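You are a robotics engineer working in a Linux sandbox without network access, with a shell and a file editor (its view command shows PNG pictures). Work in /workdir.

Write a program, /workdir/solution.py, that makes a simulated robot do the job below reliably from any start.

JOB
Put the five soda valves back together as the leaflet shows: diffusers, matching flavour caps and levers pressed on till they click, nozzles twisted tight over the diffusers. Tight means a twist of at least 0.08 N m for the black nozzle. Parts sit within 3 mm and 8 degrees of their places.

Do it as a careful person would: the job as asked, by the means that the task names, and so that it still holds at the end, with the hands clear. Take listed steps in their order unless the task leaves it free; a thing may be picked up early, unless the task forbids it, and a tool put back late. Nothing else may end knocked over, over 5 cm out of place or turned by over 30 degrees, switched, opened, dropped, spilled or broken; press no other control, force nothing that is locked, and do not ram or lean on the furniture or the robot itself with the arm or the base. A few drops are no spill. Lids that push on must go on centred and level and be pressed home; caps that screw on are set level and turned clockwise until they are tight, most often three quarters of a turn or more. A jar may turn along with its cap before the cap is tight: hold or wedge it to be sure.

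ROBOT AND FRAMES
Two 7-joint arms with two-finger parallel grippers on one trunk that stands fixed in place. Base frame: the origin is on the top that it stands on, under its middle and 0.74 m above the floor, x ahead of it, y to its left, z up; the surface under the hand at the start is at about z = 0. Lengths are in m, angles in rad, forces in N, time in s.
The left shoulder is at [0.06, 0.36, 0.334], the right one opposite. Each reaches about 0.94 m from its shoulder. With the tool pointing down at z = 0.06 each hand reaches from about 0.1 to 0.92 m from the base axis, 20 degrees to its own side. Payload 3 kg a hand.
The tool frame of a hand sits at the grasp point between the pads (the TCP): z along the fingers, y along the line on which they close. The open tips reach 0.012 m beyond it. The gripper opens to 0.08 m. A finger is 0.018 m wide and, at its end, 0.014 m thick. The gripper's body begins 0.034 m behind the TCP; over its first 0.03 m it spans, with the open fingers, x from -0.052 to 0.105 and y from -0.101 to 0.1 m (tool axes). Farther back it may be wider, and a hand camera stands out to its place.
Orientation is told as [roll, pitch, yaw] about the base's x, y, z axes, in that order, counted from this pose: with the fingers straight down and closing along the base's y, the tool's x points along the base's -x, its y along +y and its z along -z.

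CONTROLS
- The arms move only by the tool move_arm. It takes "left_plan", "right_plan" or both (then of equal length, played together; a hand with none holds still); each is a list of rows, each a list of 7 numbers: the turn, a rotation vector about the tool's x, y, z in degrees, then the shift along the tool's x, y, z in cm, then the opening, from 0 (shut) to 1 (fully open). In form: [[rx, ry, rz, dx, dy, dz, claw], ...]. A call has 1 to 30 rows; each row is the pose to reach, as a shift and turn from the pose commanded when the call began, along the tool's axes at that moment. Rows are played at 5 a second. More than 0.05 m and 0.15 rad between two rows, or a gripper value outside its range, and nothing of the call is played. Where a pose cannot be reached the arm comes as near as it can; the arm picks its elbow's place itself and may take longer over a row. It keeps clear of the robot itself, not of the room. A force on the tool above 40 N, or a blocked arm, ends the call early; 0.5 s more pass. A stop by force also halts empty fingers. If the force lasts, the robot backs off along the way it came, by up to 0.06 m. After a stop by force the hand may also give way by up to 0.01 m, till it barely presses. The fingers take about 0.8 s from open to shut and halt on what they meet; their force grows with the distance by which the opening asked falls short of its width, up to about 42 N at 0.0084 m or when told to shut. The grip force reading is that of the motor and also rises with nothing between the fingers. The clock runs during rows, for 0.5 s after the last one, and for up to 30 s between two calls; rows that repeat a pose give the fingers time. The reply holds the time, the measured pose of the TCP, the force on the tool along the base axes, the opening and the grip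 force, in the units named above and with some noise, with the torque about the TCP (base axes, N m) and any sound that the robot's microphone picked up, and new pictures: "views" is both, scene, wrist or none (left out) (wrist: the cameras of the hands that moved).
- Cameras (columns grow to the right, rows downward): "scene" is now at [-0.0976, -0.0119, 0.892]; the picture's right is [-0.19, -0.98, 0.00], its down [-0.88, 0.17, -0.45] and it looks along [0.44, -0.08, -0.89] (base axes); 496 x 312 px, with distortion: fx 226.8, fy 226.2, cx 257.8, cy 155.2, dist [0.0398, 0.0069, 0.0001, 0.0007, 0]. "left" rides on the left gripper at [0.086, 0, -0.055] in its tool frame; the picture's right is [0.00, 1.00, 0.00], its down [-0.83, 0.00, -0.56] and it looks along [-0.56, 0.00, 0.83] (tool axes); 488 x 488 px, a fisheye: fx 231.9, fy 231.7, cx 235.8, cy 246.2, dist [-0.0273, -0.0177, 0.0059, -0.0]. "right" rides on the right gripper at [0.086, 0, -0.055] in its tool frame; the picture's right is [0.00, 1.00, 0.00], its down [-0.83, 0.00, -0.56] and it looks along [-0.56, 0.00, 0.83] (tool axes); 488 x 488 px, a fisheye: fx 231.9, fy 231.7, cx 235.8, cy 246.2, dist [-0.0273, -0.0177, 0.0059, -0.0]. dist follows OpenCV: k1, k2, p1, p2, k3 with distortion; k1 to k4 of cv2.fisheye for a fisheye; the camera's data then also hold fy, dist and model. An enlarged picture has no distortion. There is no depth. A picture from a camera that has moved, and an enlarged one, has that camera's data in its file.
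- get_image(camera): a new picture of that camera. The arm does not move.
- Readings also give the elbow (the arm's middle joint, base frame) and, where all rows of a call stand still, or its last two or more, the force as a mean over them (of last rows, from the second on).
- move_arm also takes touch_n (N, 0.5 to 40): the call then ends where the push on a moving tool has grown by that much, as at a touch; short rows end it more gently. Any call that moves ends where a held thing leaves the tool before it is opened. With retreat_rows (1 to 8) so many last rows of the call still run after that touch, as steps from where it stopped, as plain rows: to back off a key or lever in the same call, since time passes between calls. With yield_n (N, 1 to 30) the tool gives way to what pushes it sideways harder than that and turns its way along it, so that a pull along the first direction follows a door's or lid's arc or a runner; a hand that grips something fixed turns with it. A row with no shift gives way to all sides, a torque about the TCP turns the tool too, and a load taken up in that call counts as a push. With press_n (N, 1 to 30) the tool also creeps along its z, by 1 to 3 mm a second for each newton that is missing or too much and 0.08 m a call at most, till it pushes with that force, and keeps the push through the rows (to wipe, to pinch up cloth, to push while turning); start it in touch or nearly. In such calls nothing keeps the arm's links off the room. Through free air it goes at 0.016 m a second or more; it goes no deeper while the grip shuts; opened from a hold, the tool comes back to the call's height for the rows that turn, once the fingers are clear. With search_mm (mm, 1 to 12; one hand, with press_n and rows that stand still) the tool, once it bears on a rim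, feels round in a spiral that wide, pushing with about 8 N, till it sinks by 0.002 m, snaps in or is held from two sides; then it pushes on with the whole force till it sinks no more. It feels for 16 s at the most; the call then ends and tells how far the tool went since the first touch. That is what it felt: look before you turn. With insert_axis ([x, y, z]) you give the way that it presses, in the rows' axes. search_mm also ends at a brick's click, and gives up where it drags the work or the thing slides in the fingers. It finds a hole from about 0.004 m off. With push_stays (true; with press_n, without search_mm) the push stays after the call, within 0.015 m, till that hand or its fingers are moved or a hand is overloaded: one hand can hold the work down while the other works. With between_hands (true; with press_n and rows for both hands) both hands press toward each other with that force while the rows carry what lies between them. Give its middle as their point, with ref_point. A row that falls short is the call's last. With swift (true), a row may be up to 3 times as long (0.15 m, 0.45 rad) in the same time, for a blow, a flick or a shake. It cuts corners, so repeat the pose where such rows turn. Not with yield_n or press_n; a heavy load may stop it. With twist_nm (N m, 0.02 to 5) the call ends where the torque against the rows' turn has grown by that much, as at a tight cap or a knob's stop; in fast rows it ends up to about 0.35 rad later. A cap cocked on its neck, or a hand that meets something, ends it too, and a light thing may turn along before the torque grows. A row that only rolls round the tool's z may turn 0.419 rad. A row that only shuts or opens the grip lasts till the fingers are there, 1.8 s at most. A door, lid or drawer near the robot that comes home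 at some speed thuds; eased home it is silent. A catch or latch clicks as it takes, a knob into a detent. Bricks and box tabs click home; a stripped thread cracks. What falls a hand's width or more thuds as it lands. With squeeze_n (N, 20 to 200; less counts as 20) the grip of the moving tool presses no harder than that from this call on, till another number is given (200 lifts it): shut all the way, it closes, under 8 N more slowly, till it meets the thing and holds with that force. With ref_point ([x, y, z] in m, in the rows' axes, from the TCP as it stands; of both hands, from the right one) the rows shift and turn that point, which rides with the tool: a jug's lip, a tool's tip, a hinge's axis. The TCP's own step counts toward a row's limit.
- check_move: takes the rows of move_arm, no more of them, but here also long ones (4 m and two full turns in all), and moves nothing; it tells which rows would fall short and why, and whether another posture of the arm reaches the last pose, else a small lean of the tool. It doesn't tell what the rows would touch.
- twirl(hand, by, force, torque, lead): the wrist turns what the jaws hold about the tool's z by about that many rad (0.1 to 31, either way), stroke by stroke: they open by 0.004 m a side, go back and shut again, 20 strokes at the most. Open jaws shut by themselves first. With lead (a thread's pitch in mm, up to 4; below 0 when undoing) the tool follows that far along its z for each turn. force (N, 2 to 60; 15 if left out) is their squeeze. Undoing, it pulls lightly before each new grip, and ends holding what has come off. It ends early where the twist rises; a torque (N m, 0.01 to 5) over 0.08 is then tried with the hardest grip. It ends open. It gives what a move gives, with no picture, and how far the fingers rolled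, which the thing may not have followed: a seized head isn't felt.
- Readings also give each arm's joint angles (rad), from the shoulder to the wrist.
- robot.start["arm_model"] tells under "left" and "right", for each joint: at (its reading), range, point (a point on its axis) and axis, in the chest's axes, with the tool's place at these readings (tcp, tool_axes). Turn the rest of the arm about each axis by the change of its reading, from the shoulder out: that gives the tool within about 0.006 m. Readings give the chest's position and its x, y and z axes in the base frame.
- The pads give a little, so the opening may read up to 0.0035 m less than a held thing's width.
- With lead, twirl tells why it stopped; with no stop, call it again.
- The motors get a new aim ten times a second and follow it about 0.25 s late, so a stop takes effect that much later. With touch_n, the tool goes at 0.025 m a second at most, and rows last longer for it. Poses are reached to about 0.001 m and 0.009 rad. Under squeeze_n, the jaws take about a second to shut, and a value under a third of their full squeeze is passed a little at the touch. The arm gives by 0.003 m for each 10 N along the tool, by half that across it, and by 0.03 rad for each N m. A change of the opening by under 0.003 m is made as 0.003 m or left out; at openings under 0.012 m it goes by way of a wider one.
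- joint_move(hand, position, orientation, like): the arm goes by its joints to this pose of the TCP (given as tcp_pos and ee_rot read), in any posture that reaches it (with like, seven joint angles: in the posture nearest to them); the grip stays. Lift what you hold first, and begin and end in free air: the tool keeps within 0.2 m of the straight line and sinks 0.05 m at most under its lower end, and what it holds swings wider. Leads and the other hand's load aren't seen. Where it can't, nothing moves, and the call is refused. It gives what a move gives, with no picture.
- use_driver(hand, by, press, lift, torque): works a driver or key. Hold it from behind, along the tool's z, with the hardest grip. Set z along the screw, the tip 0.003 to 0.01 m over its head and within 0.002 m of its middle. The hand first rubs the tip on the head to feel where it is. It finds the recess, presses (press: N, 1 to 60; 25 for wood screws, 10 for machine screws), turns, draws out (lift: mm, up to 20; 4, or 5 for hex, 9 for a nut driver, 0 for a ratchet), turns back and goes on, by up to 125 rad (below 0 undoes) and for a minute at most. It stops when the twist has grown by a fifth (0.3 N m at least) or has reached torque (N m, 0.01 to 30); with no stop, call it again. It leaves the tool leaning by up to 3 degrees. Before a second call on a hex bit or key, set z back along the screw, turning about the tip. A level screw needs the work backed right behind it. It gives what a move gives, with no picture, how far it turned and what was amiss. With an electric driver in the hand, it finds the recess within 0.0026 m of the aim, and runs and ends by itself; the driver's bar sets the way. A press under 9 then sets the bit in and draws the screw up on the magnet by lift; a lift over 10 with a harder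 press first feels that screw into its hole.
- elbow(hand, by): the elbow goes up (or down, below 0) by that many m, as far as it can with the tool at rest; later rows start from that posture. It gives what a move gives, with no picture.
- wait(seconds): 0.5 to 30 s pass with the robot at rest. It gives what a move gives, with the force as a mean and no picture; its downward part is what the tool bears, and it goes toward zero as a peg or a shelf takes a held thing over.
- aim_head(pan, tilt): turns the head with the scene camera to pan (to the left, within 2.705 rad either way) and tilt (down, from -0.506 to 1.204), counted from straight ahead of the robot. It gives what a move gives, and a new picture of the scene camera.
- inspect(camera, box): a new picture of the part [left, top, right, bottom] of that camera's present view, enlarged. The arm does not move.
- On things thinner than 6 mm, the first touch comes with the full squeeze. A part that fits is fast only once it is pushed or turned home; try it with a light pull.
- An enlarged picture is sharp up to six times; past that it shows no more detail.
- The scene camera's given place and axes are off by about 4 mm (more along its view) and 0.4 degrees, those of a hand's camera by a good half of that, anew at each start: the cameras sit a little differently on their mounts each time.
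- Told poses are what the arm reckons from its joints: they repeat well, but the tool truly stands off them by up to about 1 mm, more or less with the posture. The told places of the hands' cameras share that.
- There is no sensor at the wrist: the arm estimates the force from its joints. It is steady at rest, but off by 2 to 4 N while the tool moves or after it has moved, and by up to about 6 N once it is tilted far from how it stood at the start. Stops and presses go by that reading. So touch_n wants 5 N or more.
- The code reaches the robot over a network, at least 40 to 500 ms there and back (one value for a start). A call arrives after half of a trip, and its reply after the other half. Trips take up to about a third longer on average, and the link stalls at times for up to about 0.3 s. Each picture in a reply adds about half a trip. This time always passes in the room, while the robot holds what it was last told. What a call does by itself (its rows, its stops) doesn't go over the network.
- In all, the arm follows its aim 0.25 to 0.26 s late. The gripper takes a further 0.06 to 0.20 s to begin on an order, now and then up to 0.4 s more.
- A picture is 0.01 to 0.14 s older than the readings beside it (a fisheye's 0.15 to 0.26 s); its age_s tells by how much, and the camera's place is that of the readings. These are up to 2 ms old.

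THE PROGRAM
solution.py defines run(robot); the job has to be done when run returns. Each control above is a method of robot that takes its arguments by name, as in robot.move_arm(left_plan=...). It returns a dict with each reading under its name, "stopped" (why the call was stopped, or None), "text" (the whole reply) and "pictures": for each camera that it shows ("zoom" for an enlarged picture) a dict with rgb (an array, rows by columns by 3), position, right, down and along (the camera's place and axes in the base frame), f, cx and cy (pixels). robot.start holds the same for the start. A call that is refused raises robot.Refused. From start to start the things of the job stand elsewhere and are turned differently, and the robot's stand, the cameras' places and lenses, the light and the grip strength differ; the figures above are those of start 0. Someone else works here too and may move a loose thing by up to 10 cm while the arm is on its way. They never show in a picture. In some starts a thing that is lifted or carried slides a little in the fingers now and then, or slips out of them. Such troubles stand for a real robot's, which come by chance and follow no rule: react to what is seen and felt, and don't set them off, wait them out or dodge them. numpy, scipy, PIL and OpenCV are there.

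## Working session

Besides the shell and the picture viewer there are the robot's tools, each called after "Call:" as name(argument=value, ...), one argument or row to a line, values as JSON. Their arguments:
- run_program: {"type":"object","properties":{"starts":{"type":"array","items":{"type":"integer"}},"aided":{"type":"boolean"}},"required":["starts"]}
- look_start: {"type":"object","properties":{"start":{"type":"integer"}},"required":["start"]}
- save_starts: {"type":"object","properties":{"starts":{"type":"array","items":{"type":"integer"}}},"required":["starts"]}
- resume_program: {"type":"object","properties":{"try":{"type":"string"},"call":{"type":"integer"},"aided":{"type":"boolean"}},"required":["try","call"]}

Start 0 reads:
clock: 0.0
left_tcp_pos: [0.5571, 0.0533, 0.3265]
left_ee_rot: [0.0, 0.0, 0.001]
left_contact_force: [0.0, 0.0, 0.0]
left_torque: [0.0, 0.0, 0.0]
left_finger_gap: 0.08
left_grip_force: 0.0
left_joint angles: [0.436, 0.115, 0.122, 1.939, -0.016, 1.089, 0.564]
left_elbow: [0.162, 0.301, 0.6389]
right_tcp_pos: [0.4801, -0.4942, 0.3209]
right_ee_rot: [0.0, 0.0, 0.0]
right_contact_force: [0.0, 0.0, 0.0]
right_torque: [0.0, 0.0, 0.0]
right_finger_gap: 0.08
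right_grip_force: 0.1
right_joint angles: [-0.326, -0.305, 0.017, 2.433, 0.005, 1.016, -0.314]
right_elbow: [0.0449, -0.3529, 0.66]
chest position: [-0.0002, 0.0002, 0.3342]
chest axes: [[1.0, 0.0004, 0.0], [-0.0004, 1.0, 0.0], [0.0, 0.0, 1.0]]
head pan, tilt: [-0.188, 1.101]
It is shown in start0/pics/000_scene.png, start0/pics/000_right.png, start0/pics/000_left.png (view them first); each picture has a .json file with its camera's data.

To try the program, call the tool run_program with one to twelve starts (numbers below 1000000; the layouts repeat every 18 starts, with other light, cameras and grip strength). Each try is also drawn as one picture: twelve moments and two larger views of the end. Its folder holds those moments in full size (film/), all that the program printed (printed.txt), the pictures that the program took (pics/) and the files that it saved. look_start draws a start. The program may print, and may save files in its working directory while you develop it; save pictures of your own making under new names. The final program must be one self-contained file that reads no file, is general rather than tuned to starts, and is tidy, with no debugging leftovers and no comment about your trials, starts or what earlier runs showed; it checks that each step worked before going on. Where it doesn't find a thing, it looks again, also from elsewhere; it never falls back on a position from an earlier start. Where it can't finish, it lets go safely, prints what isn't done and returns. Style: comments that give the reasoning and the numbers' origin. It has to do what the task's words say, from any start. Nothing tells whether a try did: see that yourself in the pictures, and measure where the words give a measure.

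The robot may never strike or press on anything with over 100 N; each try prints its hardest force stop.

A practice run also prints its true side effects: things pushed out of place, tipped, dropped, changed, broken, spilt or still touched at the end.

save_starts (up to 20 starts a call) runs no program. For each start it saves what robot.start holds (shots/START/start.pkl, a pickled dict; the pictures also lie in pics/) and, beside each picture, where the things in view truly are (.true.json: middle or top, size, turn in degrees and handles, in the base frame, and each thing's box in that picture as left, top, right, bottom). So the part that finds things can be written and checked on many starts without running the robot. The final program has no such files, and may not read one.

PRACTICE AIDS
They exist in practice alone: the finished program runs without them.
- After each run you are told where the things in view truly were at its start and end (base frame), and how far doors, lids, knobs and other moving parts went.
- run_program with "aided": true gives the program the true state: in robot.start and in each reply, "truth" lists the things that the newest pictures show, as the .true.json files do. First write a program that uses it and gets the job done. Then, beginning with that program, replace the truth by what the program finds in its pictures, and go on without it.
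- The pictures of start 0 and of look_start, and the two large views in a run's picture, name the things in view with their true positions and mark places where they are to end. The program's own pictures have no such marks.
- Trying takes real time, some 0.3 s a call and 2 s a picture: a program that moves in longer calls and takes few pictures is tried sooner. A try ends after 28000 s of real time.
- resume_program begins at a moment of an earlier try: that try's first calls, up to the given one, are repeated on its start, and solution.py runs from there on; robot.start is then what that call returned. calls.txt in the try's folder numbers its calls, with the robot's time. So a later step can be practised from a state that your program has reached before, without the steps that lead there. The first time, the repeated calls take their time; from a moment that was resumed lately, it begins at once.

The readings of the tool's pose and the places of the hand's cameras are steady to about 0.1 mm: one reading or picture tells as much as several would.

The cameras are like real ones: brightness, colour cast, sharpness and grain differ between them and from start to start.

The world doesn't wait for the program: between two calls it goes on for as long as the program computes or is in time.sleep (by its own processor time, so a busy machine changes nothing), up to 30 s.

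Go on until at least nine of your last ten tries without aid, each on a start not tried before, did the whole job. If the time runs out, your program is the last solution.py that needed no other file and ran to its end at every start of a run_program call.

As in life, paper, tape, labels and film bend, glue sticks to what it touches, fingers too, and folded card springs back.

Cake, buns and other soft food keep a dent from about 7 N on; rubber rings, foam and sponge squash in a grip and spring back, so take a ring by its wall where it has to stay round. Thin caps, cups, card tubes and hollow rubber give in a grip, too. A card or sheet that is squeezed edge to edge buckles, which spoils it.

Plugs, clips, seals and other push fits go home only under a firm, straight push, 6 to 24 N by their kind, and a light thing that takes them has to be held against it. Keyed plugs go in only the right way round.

```bash
cd /workdir; ls -laR . | head -50; cat start0/pics/*.json; nproc; free -g; python3 -c "import cv2, numpy, scipy; print(cv2.__version__, numpy.__version__, scipy.__version__)"; pip list 2>/dev/null
```

```text
.:
total 16
drwxr-xr-x  4 agent agent 4096 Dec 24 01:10 .
drwxr-xr-x 22 root  root  4096 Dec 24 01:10 ..
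drwxr-xr-x  2 agent agent 4096 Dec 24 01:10 pics
drwxr-xr-x  3 agent agent 4096 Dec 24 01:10 start0

./pics:
total 8
drwxr-xr-x 2 agent agent 4096 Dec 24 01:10 .
drwxr-xr-x 4 agent agent 4096 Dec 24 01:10 ..

./start0:
total 12
drwxr-xr-x 3 agent agent 4096 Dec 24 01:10 .
drwxr-xr-x 4 agent agent 4096 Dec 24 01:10 ..
drwxr-xr-x 2 agent agent 4096 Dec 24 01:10 pics

./start0/pics:
total 948
drwxr-xr-x 2 agent agent   4096 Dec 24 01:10 .
drwxr-xr-x 3 agent agent   4096 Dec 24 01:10 ..
-rw-r--r-- 1 agent agent    269 Jan  1  1970 000_left.json
-rw-r--r-- 1 agent agent 359355 Jan  1  1970 000_left.png
-rw-r--r-- 1 agent agent    273 Jan  1  1970 000_right.json
-rw-r--r-- 1 agent agent 349961 Jan  1  1970 000_right.png
-rw-r--r-- 1 agent agent    275 Jan  1  1970 000_scene.json
-rw-r--r-- 1 agent agent 235794 Jan  1  1970 000_scene.png
{"position": [0.4714, 0.0523, 0.3824], "right": [0.0001, 1.0, 0.0003], "down": [0.8266, -0.0002, 0.5627], "along": [0.5626, 0.0002, -0.8266], "f": 231.9, "cx": 235.8, "cy": 246.2, "fy": 231.7, "dist": [-0.0273, -0.0177, 0.0059, -0.0], "model": "fisheye", "age_s": 0.25}{"position": [0.3951, -0.4942, 0.3748], "right": [0.0005, 1.0, -0.0001], "down": [0.8269, -0.0004, 0.5624], "along": [0.5624, -0.0004, -0.8269], "f": 231.9, "cx": 235.8, "cy": 246.2, "fy": 231.7, "dist": [-0.0273, -0.0177, 0.0059, -0.0], "model": "fisheye", "age_s": 0.177}{"position": [-0.0976, -0.0119, 0.892], "right": [-0.1868, -0.9824, 0.0], "down": [-0.8763, 0.1666, -0.452], "along": [0.4441, -0.0844, -0.892], "f": 226.8, "cx": 257.8, "cy": 155.2, "fy": 226.2, "dist": [0.0398, 0.0069, 0.0001, 0.0007, 0], "model": "radial", "age_s": 0.097}2
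               total        used        free      shared  buff/cache   available
Mem:               3           0           3           0           0           3
Swap:              0           0           0
4.12.0 2.3.5 1.16.1
```

View /workdir/start0/pics/000_scene.png

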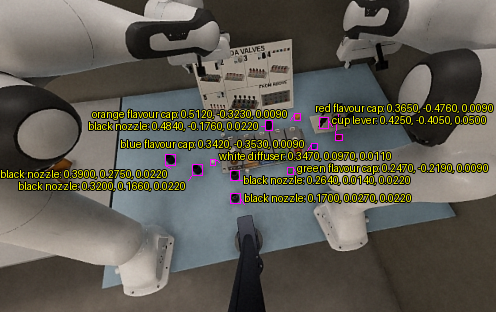

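View /workdir/start0/pics/000_left.png

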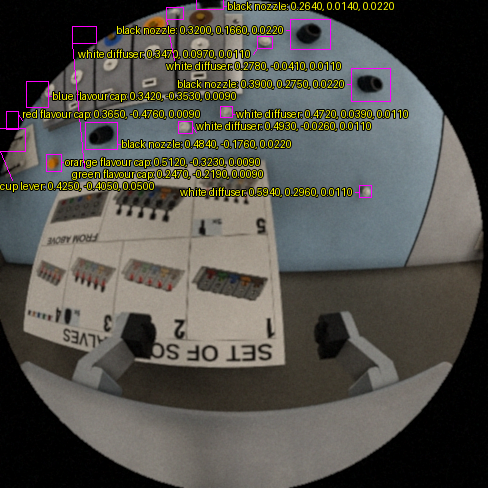

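View /workdir/start0/pics/000_right.png

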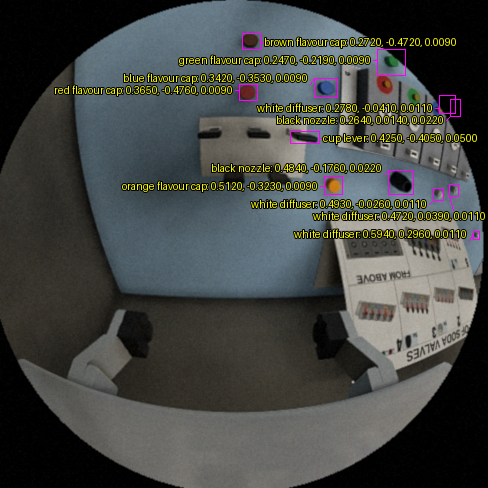

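Call:
save_starts(
  starts=[0,1,2,3,4,5,6,7,8,9,10,11,12,13,14,15,16,17],
)

```text
shots/0: start.pkl, pics/000_scene.true.json, pics/000_right.true.json, pics/000_left.true.json
shots/1: start.pkl, pics/000_scene.true.json, pics/000_right.true.json, pics/000_left.true.json
shots/2: start.pkl, pics/000_scene.true.json, pics/000_right.true.json, pics/000_left.true.json
shots/3: start.pkl, pics/000_scene.true.json, pics/000_right.true.json, pics/000_left.true.json
shots/4: start.pkl, pics/000_scene.true.json, pics/000_right.true.json, pics/000_left.true.json
shots/5: start.pkl, pics/000_scene.true.json, pics/000_right.true.json, pics/000_left.true.json
shots/6: start.pkl, pics/000_scene.true.json, pics/000_right.true.json, pics/000_left.true.json
shots/7: start.pkl, pics/000_scene.true.json, pics/000_right.true.json, pics/000_left.true.json
shots/8: start.pkl, pics/000_scene.true.json, pics/000_right.true.json, pics/000_left.true.json
shots/9: start.pkl, pics/000_scene.true.json, pics/000_right.true.json, pics/000_left.true.json
shots/10: start.pkl, pics/000_scene.true.json, pics/000_right.true.json, pics/000_left.true.json
shots/11: start.pkl, pics/000_scene.true.json, pics/000_right.true.json, pics/000_left.true.json
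shots/12: start.pkl, pics/000_scene.true.json, pics/000_right.true.json, pics/000_left.true.json
shots/13: start.pkl, pics/000_scene.true.json, pics/000_right.true.json, pics/000_left.true.json
shots/14: start.pkl, pics/000_scene.true.json, pics/000_right.true.json, pics/000_left.true.json
shots/15: start.pkl, pics/000_scene.true.json, pics/000_right.true.json, pics/000_left.true.json
shots/16: start.pkl, pics/000_scene.true.json, pics/000_right.true.json, pics/000_left.true.json
shots/17: start.pkl, pics/000_scene.true.json, pics/000_right.true.json, pics/000_left.true.json
```

```bash
cd /workdir; ls -la shots/0 shots/0/pics; cat shots/0/pics/000_scene.true.json; echo; python3 -c "
import pickle
d=pickle.load(open('shots/0/start.pkl','rb'))
for k,v in d.items():
    if k=='pictures':
        for c,p in v.items():
            print(c,{a:(b if a!='rgb' else b.shape) for a,b in p.items()})
    else: print(k,':',v)
"
```

```text
shots/0:
total 1868
drwxr-xr-x  3 agent agent    4096 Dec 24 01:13 .
drwxr-xr-x 20 agent agent    4096 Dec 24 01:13 ..
drwxr-xr-x  2 agent agent    4096 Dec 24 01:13 pics
-rw-r--r--  1 agent agent 1898144 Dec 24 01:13 start.pkl

shots/0/pics:
total 948
drwxr-xr-x 2 agent agent   4096 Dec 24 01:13 .
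drwxr-xr-x 3 agent agent   4096 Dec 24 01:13 ..
-rw-r--r-- 1 agent agent    269 Jan  1  1970 000_left.json
-rw-r--r-- 1 agent agent 352668 Jan  1  1970 000_left.png
-rw-r--r-- 1 agent agent   2734 Jan  1  1970 000_left.true.json
-rw-r--r-- 1 agent agent    273 Jan  1  1970 000_right.json
-rw-r--r-- 1 agent agent 348408 Jan  1  1970 000_right.png
-rw-r--r-- 1 agent agent   2693 Jan  1  1970 000_right.true.json
-rw-r--r-- 1 agent agent    275 Jan  1  1970 000_scene.json
-rw-r--r-- 1 agent agent 225755 Jan  1  1970 000_scene.png
-rw-r--r-- 1 agent agent   2673 Jan  1  1970 000_scene.true.json
{"time_s": 0.0, "things": [{"name": "white diffuser", "centre": [0.347, 0.097, 0.011], "size": [0.018, 0.018, 0.022], "yaw": -175.0, "tilt": 0, "foot_top_z": [0.0, 0.022], "box": [210, 159, 215, 165]}, {"name": "white diffuser", "centre": [0.278, -0.041, 0.011], "size": [0.018, 0.018, 0.022], "yaw": -128.0, "tilt": 0, "foot_top_z": [0.0, 0.022]}, {"name": "white diffuser", "centre": [0.594, 0.296, 0.011], "size": [0.018, 0.018, 0.022], "yaw": 70.0, "tilt": 0, "foot_top_z": [0.0, 0.022]}, {"name": "white diffuser", "centre": [0.493, -0.026, 0.011], "size": [0.018, 0.018, 0.022], "yaw": 111.0, "tilt": 0, "foot_top_z": [0.0, 0.022]}, {"name": "white diffuser", "centre": [0.472, 0.039, 0.011], "size": [0.018, 0.018, 0.022], "yaw": -174.0, "tilt": 0, "foot_top_z": [0.0, 0.022]}, {"name": "black nozzle", "centre": [0.39, 0.275, 0.022], "size": [0.033, 0.034, 0.043], "yaw": -32.0, "tilt": 0, "foot_top_z": [0.0, 0.043], "box": [165, 154, 175, 165]}, {"name": "black nozzle", "centre": [0.264, 0.014, 0.022], "size": [0.033, 0.034, 0.043], "yaw": -69.0, "tilt": 0, "foot_top_z": [0.0, 0.043], "box": [230, 170, 239, 180]}, {"name": "black nozzle", "centre": [0.32, 0.166, 0.022], "size": [0.033, 0.034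, 0.043], "yaw": -40.0, "tilt": 0, "foot_top_z": [0.0, 0.043], "box": [192, 164, 202, 175]}, {"name": "black nozzle", "centre": [0.17, 0.027, 0.022], "size": [0.033, 0.034, 0.043], "yaw": 72.0, "tilt": 0, "foot_top_z": [0.0, 0.043], "box": [230, 193, 240, 203]}, {"name": "black nozzle", "centre": [0.484, -0.176, 0.022], "size": [0.033, 0.034, 0.043], "yaw": 136.0, "tilt": 0, "foot_top_z": [0.0, 0.043], "box": [265, 120, 272, 130]}, {"name": "brown flavour cap", "centre": [0.272, -0.472, 0.009], "size": [0.024, 0.024, 0.017], "yaw": -142.0, "tilt": 0, "foot_top_z": [0.0, 0.017]}, {"name": "orange flavour cap", "centre": [0.512, -0.323, 0.009], "size": [0.024, 0.024, 0.017], "yaw": 150.0, "tilt": 0, "foot_top_z": [0.0, 0.017], "box": [294, 113, 300, 120]}, {"name": "blue flavour cap", "centre": [0.342, -0.353, 0.009], "size": [0.024, 0.024, 0.017], "yaw": -178.0, "tilt": 0, "foot_top_z": [0.0, 0.017], "box": [311, 143, 317, 149]}, {"name": "green flavour cap", "centre": [0.247, -0.219, 0.009], "size": [0.024, 0.024, 0.017], "yaw": 23.0, "tilt": 0, "foot_top_z": [0.0, 0.017], "box": [287, 167, 293, 174]}, {"name": "red flavour cap", "centre": [0.365, -0.476, 0.009], "size": [0.024, 0.024, 0.017], "yaw": 130.0, "tilt": 0, "foot_top_z": [0.0, 0.017], "box": [335, 134, 342, 140]}, {"name": "cup lever", "centre": [0.425, -0.405, 0.05], "size": [0.028, 0.008, 0.088], "yaw": -90.0, "tilt": 0, "foot_top_z": [0.006, 0.094], "box": [319, 117, 328, 128]}]}
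stopped : None
text : clock: 0.0
left_tcp_pos: [0.5571, 0.0533, 0.3265]
left_ee_rot: [0.0, 0.0, 0.001]
left_contact_force: [0.0, 0.0, 0.0]
left_torque: [0.0, 0.0, 0.0]
left_finger_gap: 0.08
left_grip_force: 0.0
left_joint angles: [0.436, 0.115, 0.122, 1.939, -0.016, 1.089, 0.564]
left_elbow: [0.162, 0.301, 0.6389]
right_tcp_pos: [0.4801, -0.4942, 0.3209]
right_ee_rot: [0.0, 0.0, 0.0]
right_contact_force: [0.0, 0.0, 0.0]
right_torque: [0.0, 0.0, 0.0]
right_finger_gap: 0.08
right_grip_force: 0.1
right_joint angles: [-0.326, -0.305, 0.017, 2.433, 0.005, 1.016, -0.314]
right_elbow: [0.0449, -0.3529, 0.66]
chest position: [-0.0002, 0.0002, 0.3342]
chest axes: [[1.0, 0.0004, 0.0], [-0.0004, 1.0, 0.0], [0.0, 0.0, 1.0]]
head pan, tilt: [-0.188, 1.101]
clock : 0.0
left_tcp_pos : [0.5571, 0.0533, 0.3265]
left_ee_rot : [0.0, 0.0, 0.001]
left_contact_force : [0.0, 0.0, 0.0]
left_torque : [0.0, 0.0, 0.0]
left_finger_gap : 0.08
left_grip_force : 0.0
left_joint angles : [0.436, 0.115, 0.122, 1.939, -0.016, 1.089, 0.564]
left_elbow : [0.162, 0.301, 0.6389]
right_tcp_pos : [0.4801, -0.4942, 0.3209]
right_ee_rot : [0.0, 0.0, 0.0]
right_contact_force : [0.0, 0.0, 0.0]
right_torque : [0.0, 0.0, 0.0]
right_finger_gap : 0.08
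right_grip_force : 0.1
right_joint angles : [-0.326, -0.305, 0.017, 2.433, 0.005, 1.016, -0.314]
right_elbow : [0.0449, -0.3529, 0.66]
chest position : [-0.0002, 0.0002, 0.3342]
chest axes : [[1.0, 0.0004, 0.0], [-0.0004, 1.0, 0.0], [0.0, 0.0, 1.0]]
head pan, tilt : [-0.188, 1.101]
scene {'position': array([-0.0976, -0.0119,  0.892 ]), 'right': array([-0.1868, -0.9824,  0.    ]), 'down': array([-0.8763,  0.1666, -0.452 ]), 'along': array([ 0.4441, -0.0844, -0.892 ]), 'f': 226.8, 'cx': 257.8, 'cy': 155.2, 'fy': 226.2, 'dist': array([0.0398, 0.0069, 0.0001, 0.0007, 0.    ]), 'model': 'radial', 'age_s': 0.097, 'rgb': (312, 496, 3)}
right {'position': array([ 0.3951, -0.4942,  0.3748]), 'right': array([ 5.e-04,  1.e+00, -1.e-04]), 'down': array([ 8.269e-01, -4.000e-04,  5.624e-01]), 'along': array([ 5.624e-01, -4.000e-04, -8.269e-01]), 'f': 231.9, 'cx': 235.8, 'cy': 246.2, 'fy': 231.7, 'dist': array([-0.0273, -0.0177,  0.0059, -0.    ]), 'model': 'fisheye', 'age_s': 0.177, 'rgb': (488, 488, 3)}
left {'position': array([0.4714, 0.0523, 0.3824]), 'right': array([1.e-04, 1.e+00, 3.e-04]), 'down': array([ 8.266e-01, -2.000e-04,  5.627e-01]), 'along': array([ 5.626e-01,  2.000e-04, -8.266e-01]), 'f': 231.9, 'cx': 235.8, 'cy': 246.2, 'fy': 231.7, 'dist': array([-0.0273, -0.0177,  0.0059, -0.    ]), 'model': 'fisheye', 'age_s': 0.25, 'rgb': (488, 488, 3)}
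arm_model : {'left': {'at': [0.43563, 0.11502, 0.122, 1.93889, -0.01571, 1.08874, 0.56461], 'range': [[-2.86234, 2.86234], [-1.72788, 1.72788], [-2.86234, 2.86234], [0.10472, 3.03687], [-2.86234, 2.86234], [-0.57596, 3.12414], [-3.64774, 2.07694]], 'point': [[0.06, 0.36, 0.0], [0.06, 0.36, 0.0], [0.0929, 0.3447, 0.3139], [0.1624, 0.3013, 0.3045], [0.4829, 0.1, 0.1995], [0.4829, 0.1, 0.1995], [0.5573, 0.053, 0.0925]], 'axis': [[0.0, 0.0, -1.0], [0.4219, 0.9066, 0.0], [-0.1041, 0.0484, -0.9934], [0.5284, 0.8489, -0.014], [-0.7487, 0.4736, 0.4638], [0.5346, 0.8451, -0.0001], [0.0002, -0.0001, 1.0]], 'slides': [False, False, False, False, False, False, False], 'tcp': [0.5573, 0.053, -0.0075], 'tool_axes': [[-1.0, -0.0006, 0.0002], [-0.0006, 1.0, 0.0001], [-0.0002, 0.0001, -1.0]]}, 'right': {'at': [-0.3269, -0.30613, 0.01676, 2.43229, 0.00611, 1.01578, -0.31398], 'range': [[-2.86234, 2.86234], [-1.72788, 1.72788], [-2.86234, 2.86234], [0.10472, 3.03687], [-2.86234, 2.86234], [-0.57596, 3.12414], [-3.64774, 2.07694]], 'point': [[0.06, -0.36, 0.0], [0.06, -0.36, 0.0], [-0.0302, -0.3294, 0.3013], [0.0447, -0.3534, 0.3262], [0.3966, -0.4671, 0.1939], [0.3966, -0.4671, 0.1939], [0.4802, -0.4943, 0.0868]], 'axis': [[0.0, 0.0, 1.0], [0.321, 0.9471, 0.0], [-0.2855, 0.0968, 0.9535], [0.3059, 0.952, -0.005], [0.8082, -0.2625, -0.5272], [0.309, 0.9511, 0.0001], [-0.0003, 0.0002, -1.0]], 'slides': [False, False, False, False, False, False, False], 'tcp': [0.4802, -0.4943, -0.0132], 'tool_axes': [[-1.0, 0.0001, 0.0003], [0.0001, 1.0, 0.0002], [-0.0003, 0.0002, -1.0]]}}
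```

```bash
cd /workdir; cat shots/0/pics/000_right.true.json; echo; python3 -c "
import pickle, json, cv2, numpy as np
ims=[]
for s in range(18):
    d=pickle.load(open(f'shots/{s}/start.pkl','rb'))
    print(s,d['left_tcp_pos'],d['left_ee_rot'],d['right_tcp_pos'],d['right_ee_rot'],d['head pan, tilt'],d['chest position'])
    im=cv2.imread(f'shots/{s}/pics/000_scene.png'); cv2.putText(im,str(s),(5,20),0,0.7,(0,255,255),2); ims.append(im)
for k in range(2):
    cv2.imwrite(f'/tmp/m{k}.png',np.vstack([np.hstack(ims[k*9+r*3:k*9+r*3+3]) for r in range(3)]))
"
```

```text
{"time_s": 0.0, "things": [{"name": "white diffuser", "centre": [0.347, 0.097, 0.011], "size": [0.018, 0.018, 0.022], "yaw": -175.0, "tilt": 0, "foot_top_z": [0.0, 0.022]}, {"name": "white diffuser", "centre": [0.278, -0.041, 0.011], "size": [0.018, 0.018, 0.022], "yaw": -128.0, "tilt": 0, "foot_top_z": [0.0, 0.022], "box": [439, 95, 455, 113]}, {"name": "white diffuser", "centre": [0.594, 0.296, 0.011], "size": [0.018, 0.018, 0.022], "yaw": 70.0, "tilt": 0, "foot_top_z": [0.0, 0.022], "box": [473, 231, 479, 239]}, {"name": "white diffuser", "centre": [0.493, -0.026, 0.011], "size": [0.018, 0.018, 0.022], "yaw": 111.0, "tilt": 0, "foot_top_z": [0.0, 0.022], "box": [433, 188, 443, 200]}, {"name": "white diffuser", "centre": [0.472, 0.039, 0.011], "size": [0.018, 0.018, 0.022], "yaw": -174.0, "tilt": 0, "foot_top_z": [0.0, 0.022], "box": [449, 184, 458, 196]}, {"name": "black nozzle", "centre": [0.39, 0.275, 0.022], "size": [0.033, 0.034, 0.043], "yaw": -32.0, "tilt": 0, "foot_top_z": [0.0, 0.043]}, {"name": "black nozzle", "centre": [0.264, 0.014, 0.022], "size": [0.033, 0.034, 0.043], "yaw": -69.0, "tilt": 0, "foot_top_z": [0.0, 0.043], "box": [450, 99, 460, 116]}, {"name": "black nozzle", "centre": [0.32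, 0.166, 0.022], "size": [0.033, 0.034, 0.043], "yaw": -40.0, "tilt": 0, "foot_top_z": [0.0, 0.043]}, {"name": "black nozzle", "centre": [0.17, 0.027, 0.022], "size": [0.033, 0.034, 0.043], "yaw": 72.0, "tilt": 0, "foot_top_z": [0.0, 0.043]}, {"name": "black nozzle", "centre": [0.484, -0.176, 0.022], "size": [0.033, 0.034, 0.043], "yaw": 136.0, "tilt": 0, "foot_top_z": [0.0, 0.043], "box": [388, 170, 413, 194]}, {"name": "brown flavour cap", "centre": [0.272, -0.472, 0.009], "size": [0.024, 0.024, 0.017], "yaw": -142.0, "tilt": 0, "foot_top_z": [0.0, 0.017], "box": [242, 33, 260, 49]}, {"name": "orange flavour cap", "centre": [0.512, -0.323, 0.009], "size": [0.024, 0.024, 0.017], "yaw": 150.0, "tilt": 0, "foot_top_z": [0.0, 0.017], "box": [324, 176, 342, 194]}, {"name": "blue flavour cap", "centre": [0.342, -0.353, 0.009], "size": [0.024, 0.024, 0.017], "yaw": -178.0, "tilt": 0, "foot_top_z": [0.0, 0.017], "box": [314, 78, 337, 97]}, {"name": "green flavour cap", "centre": [0.247, -0.219, 0.009], "size": [0.024, 0.024, 0.017], "yaw": 23.0, "tilt": 0, "foot_top_z": [0.0, 0.017], "box": [377, 49, 405, 75]}, {"name": "red flavour cap", "centre": [0.365, -0.476, 0.009], "size": [0.024, 0.024, 0.017], "yaw": 130.0, "tilt": 0, "foot_top_z": [0.0, 0.017], "box": [239, 84, 257, 100]}, {"name": "cup lever", "centre": [0.425, -0.405, 0.05], "size": [0.028, 0.008, 0.088], "yaw": -90.0, "tilt": 0, "foot_top_z": [0.006, 0.094], "box": [290, 131, 319, 143]}]}
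0 [0.5571, 0.0533, 0.3265] [0.0, 0.0, 0.001] [0.4801, -0.4942, 0.3209] [0.0, 0.0, 0.0] [-0.188, 1.101] [-0.0002, 0.0002, 0.3342]
1 [0.5281, 0.1605, 0.3326] [0.0, 0.0, 0.0] [0.5422, -0.3007, 0.3079] [0.0, 0.0, 0.0] [-0.222, 1.107] [0.0, -0.0001, 0.3339]
2 [0.3411, 0.4325, 0.3432] [0.0, 0.0, 0.0] [0.6153, 0.0062, 0.2894] [0.0, 0.0, 0.002] [0.346, 1.107] [-0.0001, 0.0, 0.3342]
3 [0.519, 0.1167, 0.3144] [0.0, 0.0, 0.0] [0.5441, -0.3647, 0.2692] [0.0, 0.0, 0.0] [-0.04, 1.079] [-0.0001, -0.0002, 0.3339]
4 [0.6133, 0.1004, 0.3659] [0.0, 0.0, 0.0] [0.4966, -0.3326, 0.3334] [0.0, -0.001, 0.002] [-0.316, 1.075] [-0.0001, 0.0001, 0.3339]
5 [0.5941, 0.2038, 0.3297] [0.0, 0.0, 0.0] [0.614, -0.3168, 0.3485] [0.0, 0.0, 0.002] [-0.007, 1.082] [0.0001, 0.0002, 0.3341]
6 [0.6287, 0.1082, 0.3674] [0.0, -0.002, 0.0] [0.5128, -0.2516, 0.34] [0.0, 0.0, 0.0] [-0.099, 1.087] [0.0002, -0.0, 0.3341]
7 [0.5461, 0.1606, 0.2711] [-0.002, 0.0, 0.003] [0.4695, -0.2258, 0.345] [0.0, 0.002, 0.002] [-0.03, 1.122] [-0.0, 0.0002, 0.3339]
8 [0.5554, 0.319, 0.3644] [0.0, 0.0, 0.0] [0.6051, -0.1905, 0.324] [0.002, 0.0, -0.002] [-0.045, 1.084] [0.0, 0.0001, 0.3342]
9 [0.5057, 0.2687, 0.3687] [0.0, 0.0, 0.0] [0.5081, -0.1296, 0.344] [0.005, 0.0, 0.0] [0.087, 1.108] [-0.0, -0.0, 0.3341]
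10 [0.5821, 0.3364, 0.3662] [0.0, 0.0, 0.0] [0.5819, -0.1183, 0.275] [0.0, 0.0, 0.002] [0.003, 1.077] [0.0001, 0.0, 0.3341]
11 [0.4952, 0.2273, 0.2834] [0.0, 0.0, 0.0] [0.532, -0.1741, 0.2835] [0.0, 0.0, 0.0] [0.368, 1.028] [0.0002, 0.0, 0.334]
12 [0.5036, 0.155, 0.3575] [0.0, 0.0, 0.0] [0.4811, -0.3672, 0.2777] [0.0, 0.0, 0.002] [-0.171, 1.063] [0.0001, 0.0003, 0.3341]
13 [0.6078, 0.324, 0.3619] [0.0, 0.0, 0.0] [0.6049, -0.1506, 0.3366] [0.0, 0.0, 0.0] [0.033, 1.089] [0.0, -0.0, 0.3341]
14 [0.5498, -0.0423, 0.3561] [0.0, 0.0, 0.0] [0.3978, -0.523, 0.3735] [0.0, 0.0, 0.002] [-0.291, 1.061] [0.0001, 0.0, 0.3337]
15 [0.5499, 0.1052, 0.2982] [0.0, 0.0, 0.0] [0.4862, -0.2426, 0.3233] [0.0, 0.0, 0.0] [0.035, 1.107] [0.0001, -0.0002, 0.3338]
16 [0.6126, 0.3154, 0.3272] [0.0, 0.0, 0.0] [0.5486, -0.1504, 0.2977] [0.0, 0.0, 0.0] [0.017, 1.107] [0.0001, 0.0001, 0.3341]
17 [0.5164, 0.4319, 0.301] [0.0, 0.0, 0.0] [0.5556, -0.0678, 0.2918] [0.0, 0.0, 0.0] [-0.045, 1.173] [0.0001, -0.0001, 0.334]
```

View /tmp/m0.png

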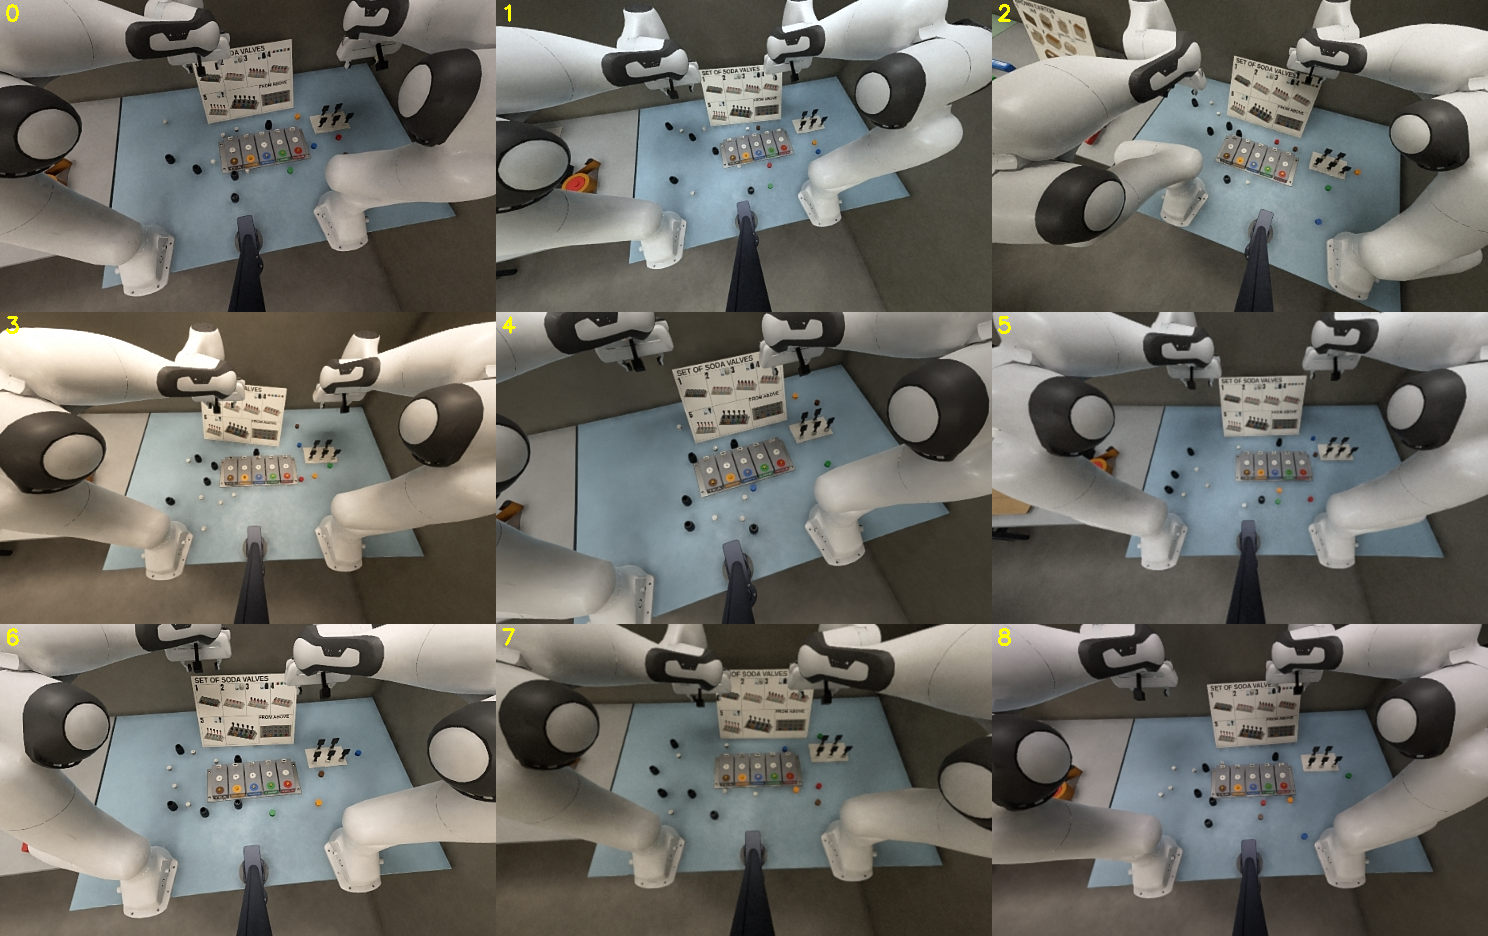

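View /tmp/m1.png

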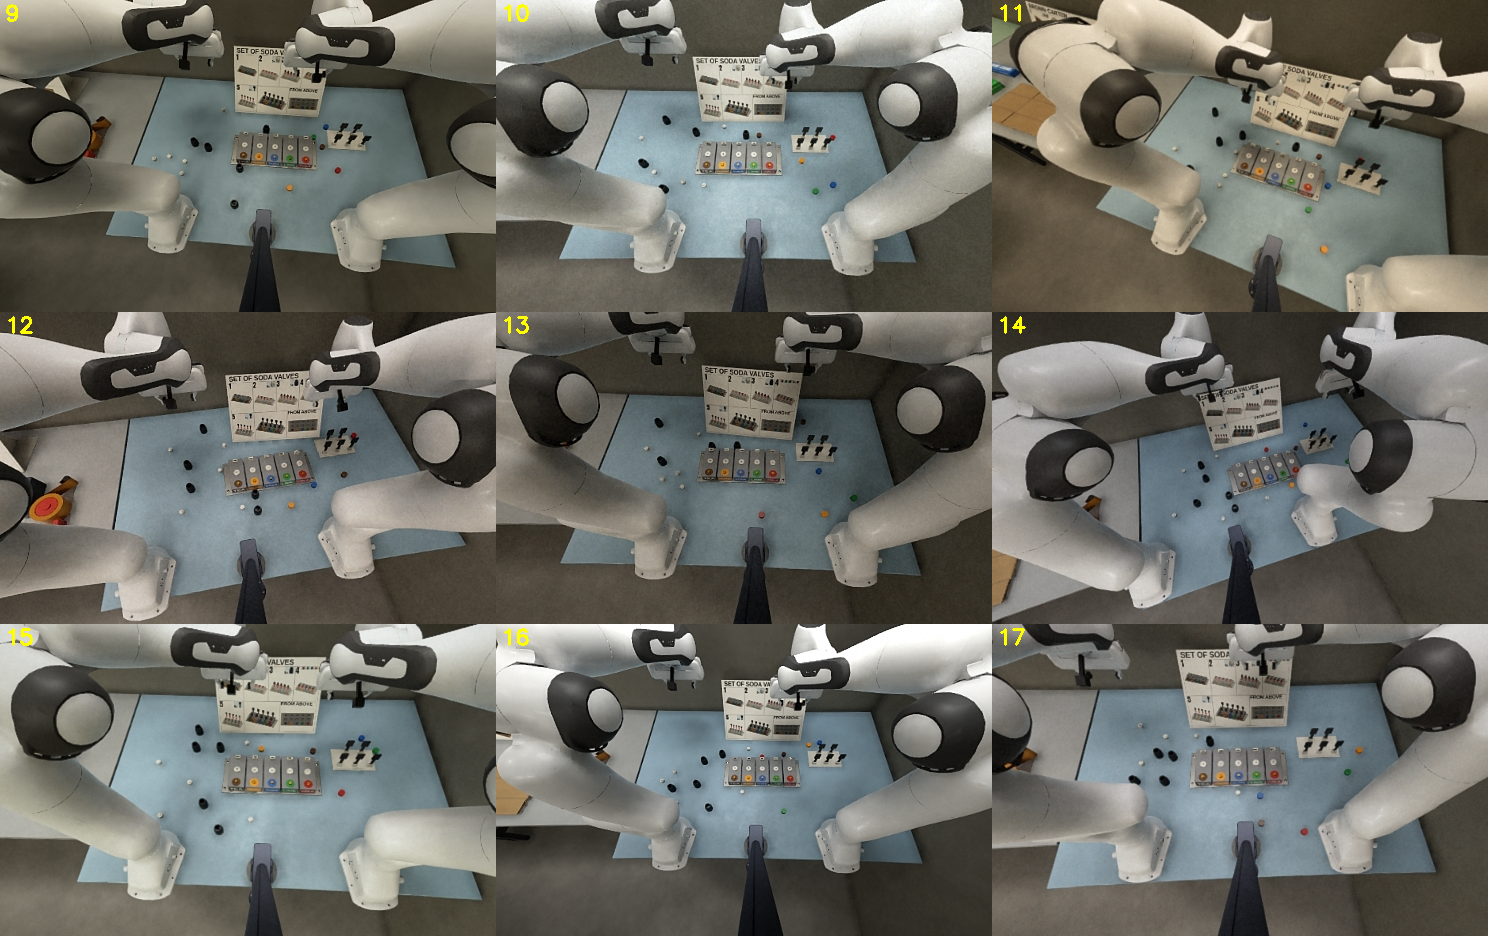

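```bash
cd /workdir; cat > solution.py <<'EOF'
import numpy as np, pickle
from scipy.spatial.transform import Rotation as Rot
R0=np.diag([-1.,1,-1])
def run(robot):
    r=robot.start
    print(r.get('truth'))
    cmd={h:(np.array(r[h+'_tcp_pos']),Rot.from_euler('xyz',r[h+'_ee_rot']).as_matrix()@R0) for h in ('left','right')}
    def go(h,p,R,claw=1,**kw):
        p0,Ra=cmd[h]
        d=Ra.T@(np.array(p)-p0); rv=Rot.from_matrix(Ra.T@R).as_rotvec()
        n=int(max(np.linalg.norm(d)/0.045,np.linalg.norm(rv)/0.14))+1
        rows=[[*np.degrees(rv*k/n),*(d*100*k/n),claw] for k in range(1,n+1)]
        r=robot.move_arm(**{h+'_plan':rows},**kw); cmd[h]=(np.array(p),R); print(r['text']); return r
    go('left',[0.4,0.45,0.35],R0)
    go('right',[0.4,-0.6,0.35],R0)
    r=robot.aim_head(pan=-0.15,tilt=1.0); print(r['text']); print(r.get('truth'))
    pic=r['pictures']['scene']
    def proj(p):
        d=np.array(p)-pic['position']; z=d@pic['along']
        return pic['cx']+pic['f']*(d@pic['right'])/z, pic['cy']+pic['f']*(d@pic['down'])/z
    for p,w,hh in [((0.62,-0.13,0.12),55,50),((0.62,-0.05,0.18),28,22),((0.62,-0.2,0.18),28,22),((0.58,-0.05,0.06),28,22),((0.58,-0.2,0.06),28,22),((0.36,-0.13,0.03),55,35),((0.43,-0.47,0.04),28,22)]:
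        u,v=proj(p)
        r=robot.inspect(camera='scene',box=[int(u-w),int(v-hh),int(u+w),int(v+hh)])
        print(r['text'],{a:(b if a!='rgb' else b.shape) for a,b in r['pictures']['zoom'].items()})
        print(r.get('truth'))
EOF
```

```text
(no output)
```

Call:
run_program(
  starts=[0],
  aided=true,
)

```text
start 0: the program ran to its end; ended at 6 s after 10 calls; force stops 0; side effects: none; picture: runs/002_start0/film.png
truly, at the start (base frame, m): white diffuser middle [0.347, 0.097, 0.011], turned -175.0 degrees; white diffuser middle [0.278, -0.041, 0.011], turned -128.0 degrees; white diffuser middle [0.594, 0.296, 0.011], turned 70.0 degrees; white diffuser middle [0.493, -0.026, 0.011], turned 111.0 degrees; white diffuser middle [0.472, 0.039, 0.011], turned -174.0 degrees; black nozzle middle [0.39, 0.275, 0.022], turned -32.0 degrees; black nozzle middle [0.264, 0.014, 0.022], turned -69.0 degrees; black nozzle middle [0.32, 0.166, 0.022], turned -40.0 degrees; black nozzle middle [0.17, 0.027, 0.022], turned 72.0 degrees; black nozzle middle [0.484, -0.176, 0.022], turned 136.0 degrees; brown flavour cap middle [0.272, -0.472, 0.009], turned -142.0 degrees; orange flavour cap middle [0.512, -0.323, 0.009], turned 150.0 degrees; blue flavour cap middle [0.342, -0.353, 0.009], turned -178.0 degrees; green flavour cap middle [0.247, -0.219, 0.009], turned 23.0 degrees; red flavour cap middle [0.365, -0.476, 0.009], turned 130.0 degrees; cup lever middle [0.425, -0.405, 0.05], turned -90.0 degrees
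truly, at the end (base frame, m): white diffuser middle [0.347, 0.097, 0.011], turned -175.0 degrees; white diffuser middle [0.278, -0.041, 0.011], turned -128.0 degrees; white diffuser middle [0.594, 0.296, 0.011], turned 70.0 degrees; white diffuser middle [0.493, -0.026, 0.011], turned 111.0 degrees; white diffuser middle [0.472, 0.039, 0.011], turned -174.0 degrees; black nozzle middle [0.39, 0.275, 0.022], turned -32.0 degrees; black nozzle middle [0.264, 0.014, 0.022], turned -69.0 degrees; black nozzle middle [0.32, 0.166, 0.022], turned -40.0 degrees; black nozzle middle [0.17, 0.027, 0.022], turned 72.0 degrees; black nozzle middle [0.484, -0.176, 0.022], turned 136.0 degrees; brown flavour cap middle [0.272, -0.472, 0.009], turned -142.0 degrees; orange flavour cap middle [0.512, -0.323, 0.009], turned 150.0 degrees; blue flavour cap middle [0.342, -0.353, 0.009], turned -178.0 degrees; green flavour cap middle [0.247, -0.219, 0.009], turned 23.0 degrees; red flavour cap middle [0.365, -0.476, 0.009], turned 130.0 degrees; cup lever middle [0.425, -0.405, 0.05], turned -90.0 degrees
 ]), 'down': array([-0.831 ,  0.1266, -0.5416]), 'along': array([ 0.5354, -0.0816, -0.8406]), 'f': 1606.7, 'cx': -322.8, 'cy': 199.8, 'age_s': 0.102, 'rgb': (312, 496, 3)}
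[{'name': 'white diffuser', 'centre': [0.347, 0.097, 0.011], 'size': [0.018, 0.018, 0.022], 'yaw': -175.0, 'tilt': 0, 'foot_top_z': [0.0, 0.022]}, {'name': 'white diffuser', 'centre': [0.278, -0.041, 0.011], 'size': [0.018, 0.018, 0.022], 'yaw': -128.0, 'tilt': 0, 'foot_top_z': [0.0, 0.022]}, {'name': 'white diffuser', 'centre': [0.594, 0.296, 0.011], 'size': [0.018, 0.018, 0.022], 'yaw': 70.0, 'tilt': 0, 'foot_top_z': [0.0, 0.022]}, {'name': 'white diffuser', 'centre': [0.493, -0.026, 0.011], 'size': [0.018, 0.018, 0.022], 'yaw': 111.0, 'tilt': 0, 'foot_top_z': [0.0, 0.022]}, {'name': 'white diffuser', 'centre': [0.472, 0.039, 0.011], 'size': [0.018, 0.018, 0.022], 'yaw': -174.0, 'tilt': 0, 'foot_top_z': [0.0, 0.022]}, {'name': 'black nozzle', 'centre': [0.39, 0.275, 0.022], 'size': [0.033, 0.034, 0.043], 'yaw': -32.0, 'tilt': 0, 'foot_top_z': [0.0, 0.043]}, {'name': 'black nozzle', 'centre': [0.264, 0.014, 0.022], 'size': [0.033, 0.034, 0.043], 'yaw': -69.0, 'tilt': 0, 'foot_top_z': [0.0, 0.043]}, {'name': 'black nozzle', 'centre': [0.32, 0.166, 0.022], 'size': [0.033, 0.034, 0.043], 'yaw': -40.0, 'tilt': 0, 'foot_top_z': [0.0, 0.043]}, {'name': 'black nozzle', 'centre': [0.17, 0.027, 0.022], 'size': [0.033, 0.034, 0.043], 'yaw': 72.0, 'tilt': 0, 'foot_top_z': [0.0, 0.043]}, {'name': 'black nozzle', 'centre': [0.484, -0.176, 0.022], 'size': [0.033, 0.034, 0.043], 'yaw': 136.0, 'tilt': 0, 'foot_top_z': [0.0, 0.043]}, {'name': 'brown flavour cap', 'centre': [0.272, -0.472, 0.009], 'size': [0.024, 0.024, 0.017], 'yaw': -142.0, 'tilt': 0, 'foot_top_z': [0.0, 0.017]}, {'name': 'orange flavour cap', 'centre': [0.512, -0.323, 0.009], 'size': [0.024, 0.024, 0.017], 'yaw': 150.0, 'tilt': 0, 'foot_top_z': [0.0, 0.017]}, {'name': 'blue flavour cap', 'centre': [0.342, -0.353, 0.009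], 'size': [0.024, 0.024, 0.017], 'yaw': -178.0, 'tilt': 0, 'foot_top_z': [0.0, 0.017]}, {'name': 'green flavour cap', 'centre': [0.247, -0.219, 0.009], 'size': [0.024, 0.024, 0.017], 'yaw': 23.0, 'tilt': 0, 'foot_top_z': [0.0, 0.017]}, {'name': 'red flavour cap', 'centre': [0.365, -0.476, 0.009], 'size': [0.024, 0.024, 0.017], 'yaw': 130.0, 'tilt': 0, 'foot_top_z': [0.0, 0.017]}, {'name': 'cup lever', 'centre': [0.425, -0.405, 0.05], 'size': [0.028, 0.008, 0.088], 'yaw': -90.0, 'tilt': 0, 'foot_top_z': [0.006, 0.094]}]
```

```bash
cd /workdir; ls runs/002_start0 runs/002_start0/pics runs/002_start0/film; cat runs/002_start0/calls.txt; grep -v "^\[{" runs/002_start0/printed.txt | head -120 | cut -c1-400
```

```text
runs/002_start0:
calls.txt
film
film.png
pics
printed.txt
solution.py

runs/002_start0/film:
00_0s.png
01_0s.png
02_0s.png
03_5s.png
04_5s.png
05_5s.png
06_5s.png
07_5s.png
08_5s.png
09_6s.png
10_6s.png
11_6s.png

runs/002_start0/pics:
000_left.json
000_left.png
000_right.json
000_right.png
000_scene.json
000_scene.png
003_scene.json
003_scene.png
004_zoom.json
004_zoom.png
005_zoom.json
005_zoom.png
006_zoom.json
006_zoom.png
007_zoom.json
007_zoom.png
008_zoom.json
008_zoom.png
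009_zoom.json
009_zoom.png
010_zoom.json
010_zoom.png
1 2.6 s move_arm
2 4.0 s move_arm
3 5.1 s aim_head
4 5.2 s inspect
5 5.3 s inspect
6 5.4 s inspect
7 5.5 s inspect
8 5.5 s inspect
9 5.7 s inspect
10 5.8 s inspect
clock: 2.6
left_tcp_pos: [0.3996, 0.45, 0.3503]
left_ee_rot: [-0.005, -0.002, 0.0]
left_contact_force: [1.4, -0.4, -0.9]
left_torque: [0.2, 0.02, -0.06]
left_finger_gap: 0.08
left_grip_force: 0.0
left_joint angles: [0.084, -0.668, -0.307, 2.62, -0.199, 1.173, -0.082]
left_elbow: [-0.0711, 0.3961, 0.6311]
right_tcp_pos: [0.4801, -0.4942, 0.3209]
right_ee_rot: [0.0, 0.0, 0.0]
right_contact_force: [0.2, -0.8, 1.1]
right_torque: [-0.02, 0.15, 0.03]
right_finger_gap: 0.08
right_grip_force: 0.1
right_joint angles: [-0.326, -0.305, 0.017, 2.431, 0.007, 1.016, -0.314]
right_elbow: [0.0449, -0.3529, 0.66]
left joints allow a turn about the tool's z of: [4.363, -3.316]
chest position: [-0.0002, 0.0002, 0.3342]
chest axes: [[1.0, 0.0001, 0.0], [-0.0001, 1.0, 0.0], [0.0, 0.0, 1.0]]
head pan, tilt: [-0.188, 1.101]
clock: 4.0
left_tcp_pos: [0.4002, 0.4496, 0.35]
left_ee_rot: [0.0, 0.0, 0.002]
left_contact_force: [1.4, 0.2, -0.8]
left_torque: [0.04, 0.11, -0.12]
left_finger_gap: 0.08
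left_grip_force: 0.0
left_joint angles: [0.084, -0.665, -0.304, 2.618, -0.201, 1.173, -0.079]
left_elbow: [-0.0699, 0.3961, 0.6311]
right_tcp_pos: [0.4003, -0.6002, 0.3504]
right_ee_rot: [0.002, -0.002, 0.002]
right_contact_force: [-0.3, 1.8, -0.3]
right_torque: [-0.11, -0.03, -0.03]
right_finger_gap: 0.08
right_grip_force: 0.0
right_joint angles: [-0.438, -0.419, -0.164, 2.45, -0.072, 1.107, -0.557]
right_elbow: [0.0049, -0.349, 0.656]
right joints allow a turn about the tool's z of: [2.793, -3.84]
chest position: [-0.0002, 0.0002, 0.3342]
chest axes: [[1.0, -0.0001, 0.0], [0.0001, 1.0, 0.0], [0.0, 0.0, 1.0]]
head pan, tilt: [-0.188, 1.101]
clock: 5.1
left_tcp_pos: [0.4001, 0.4497, 0.35]
left_ee_rot: [0.0, 0.0, 0.002]
left_contact_force: [1.2, 0.3, -0.9]
left_torque: [0.04, 0.07, -0.11]
left_finger_gap: 0.08
left_grip_force: 0.1
left_joint angles: [0.084, -0.665, -0.304, 2.618, -0.201, 1.173, -0.079]
left_elbow: [-0.0699, 0.3961, 0.6311]
right_tcp_pos: [0.4001, -0.5999, 0.3501]
right_ee_rot: [0.0, 0.0, 0.0]
right_contact_force: [-0.3, 2.3, -0.2]
right_torque: [0.02, -0.05, -0.09]
right_finger_gap: 0.08
right_grip_force: 0.0
right_joint angles: [-0.438, -0.421, -0.161, 2.452, -0.073, 1.107, -0.553]
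right_elbow: [0.0049, -0.349, 0.656]
chest position: [-0.0002, 0.0002, 0.3342]
chest axes: [[1.0, 0.0, 0.0], [0.0, 1.0, 0.0], [0.0, 0.0, 1.0]]
head pan, tilt: [-0.152, 0.998]
3.12 times; it has an f, cx and cy of its own {'position': array([-0.0904, -0.0106,  0.8989]), 'right': array([-0.1507, -0.9886,  0.    ]), 'down': array([-0.831 ,  0.1267, -0.5416]), 'along': array([ 0.5354, -0.0816, -0.8406]), 'f': 708.7, 'cx': 241.2, 'cy': 280.7, 'age_s': 0.097, 'rgb': (312, 496, 3)}
7.11 times; it has an f, cx and cy of its own {'position': array([-0.0904, -0.0106,  0.8989]), 'right': array([-0.1507, -0.9886,  0.    ]), 'down': array([-0.831 ,  0.1266, -0.5416]), 'along': array([ 0.5354, -0.0816, -0.8406]), 'f': 1612.4, 'cx': 360.0, 'cy': 498.1, 'age_s': 0.087, 'rgb': (312, 496, 3)}
7.10 times; it has an f, cx and cy of its own {'position': array([-0.0904, -0.0106,  0.8989]), 'right': array([-0.1507, -0.9886,  0.    ]), 'down': array([-0.831 ,  0.1266, -0.5416]), 'along': array([ 0.5354, -0.0816, -0.8406]), 'f': 1609.5, 'cx': 126.2, 'cy': 518.5, 'age_s': 0.078, 'rgb': (312, 496, 3)}
7.07 times; it has an f, cx and cy of its own {'position': array([-0.0904, -0.0106,  0.8989]), 'right': array([-0.1507, -0.9886,  0.    ]), 'down': array([-0.831 ,  0.1266, -0.5416]), 'along': array([ 0.5354, -0.0816, -0.8406]), 'f': 1603.7, 'cx': 345.4, 'cy': 319.8, 'age_s': 0.101, 'rgb': (312, 496, 3)}
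7.07 times; it has an f, cx and cy of its own {'position': array([-0.0904, -0.0106,  0.8989]), 'right': array([-0.1507, -0.9886,  0.    ]), 'down': array([-0.831 ,  0.1266, -0.5416]), 'along': array([ 0.5354, -0.0816, -0.8406]), 'f': 1603.7, 'cx': 126.7, 'cy': 348.3, 'age_s': 0.102, 'rgb': (312, 496, 3)}
4.45 times; it has an f, cx and cy of its own {'position': array([-0.0904, -0.0106,  0.8989]), 'right': array([-0.1507, -0.9886,  0.    ]), 'down': array([-0.831 ,  0.1266, -0.5416]), 'along': array([ 0.5354, -0.0816, -0.8406]), 'f': 1008.5, 'cx': 198.6, 'cy': 76.7, 'age_s': 0.102, 'rgb': (312, 496, 3)}
7.08 times; it has an f, cx and cy of its own {'position': array([-0.0904, -0.0106,  0.8989]), 'right': array([-0.1507, -0.9886,  0.    ]), 'down': array([-0.831 ,  0.1266, -0.5416]), 'along': array([ 0.5354, -0.0816, -0.8406]), 'f': 1606.7, 'cx': -322.8, 'cy': 199.8, 'age_s': 0.102, 'rgb': (312, 496, 3)}
```

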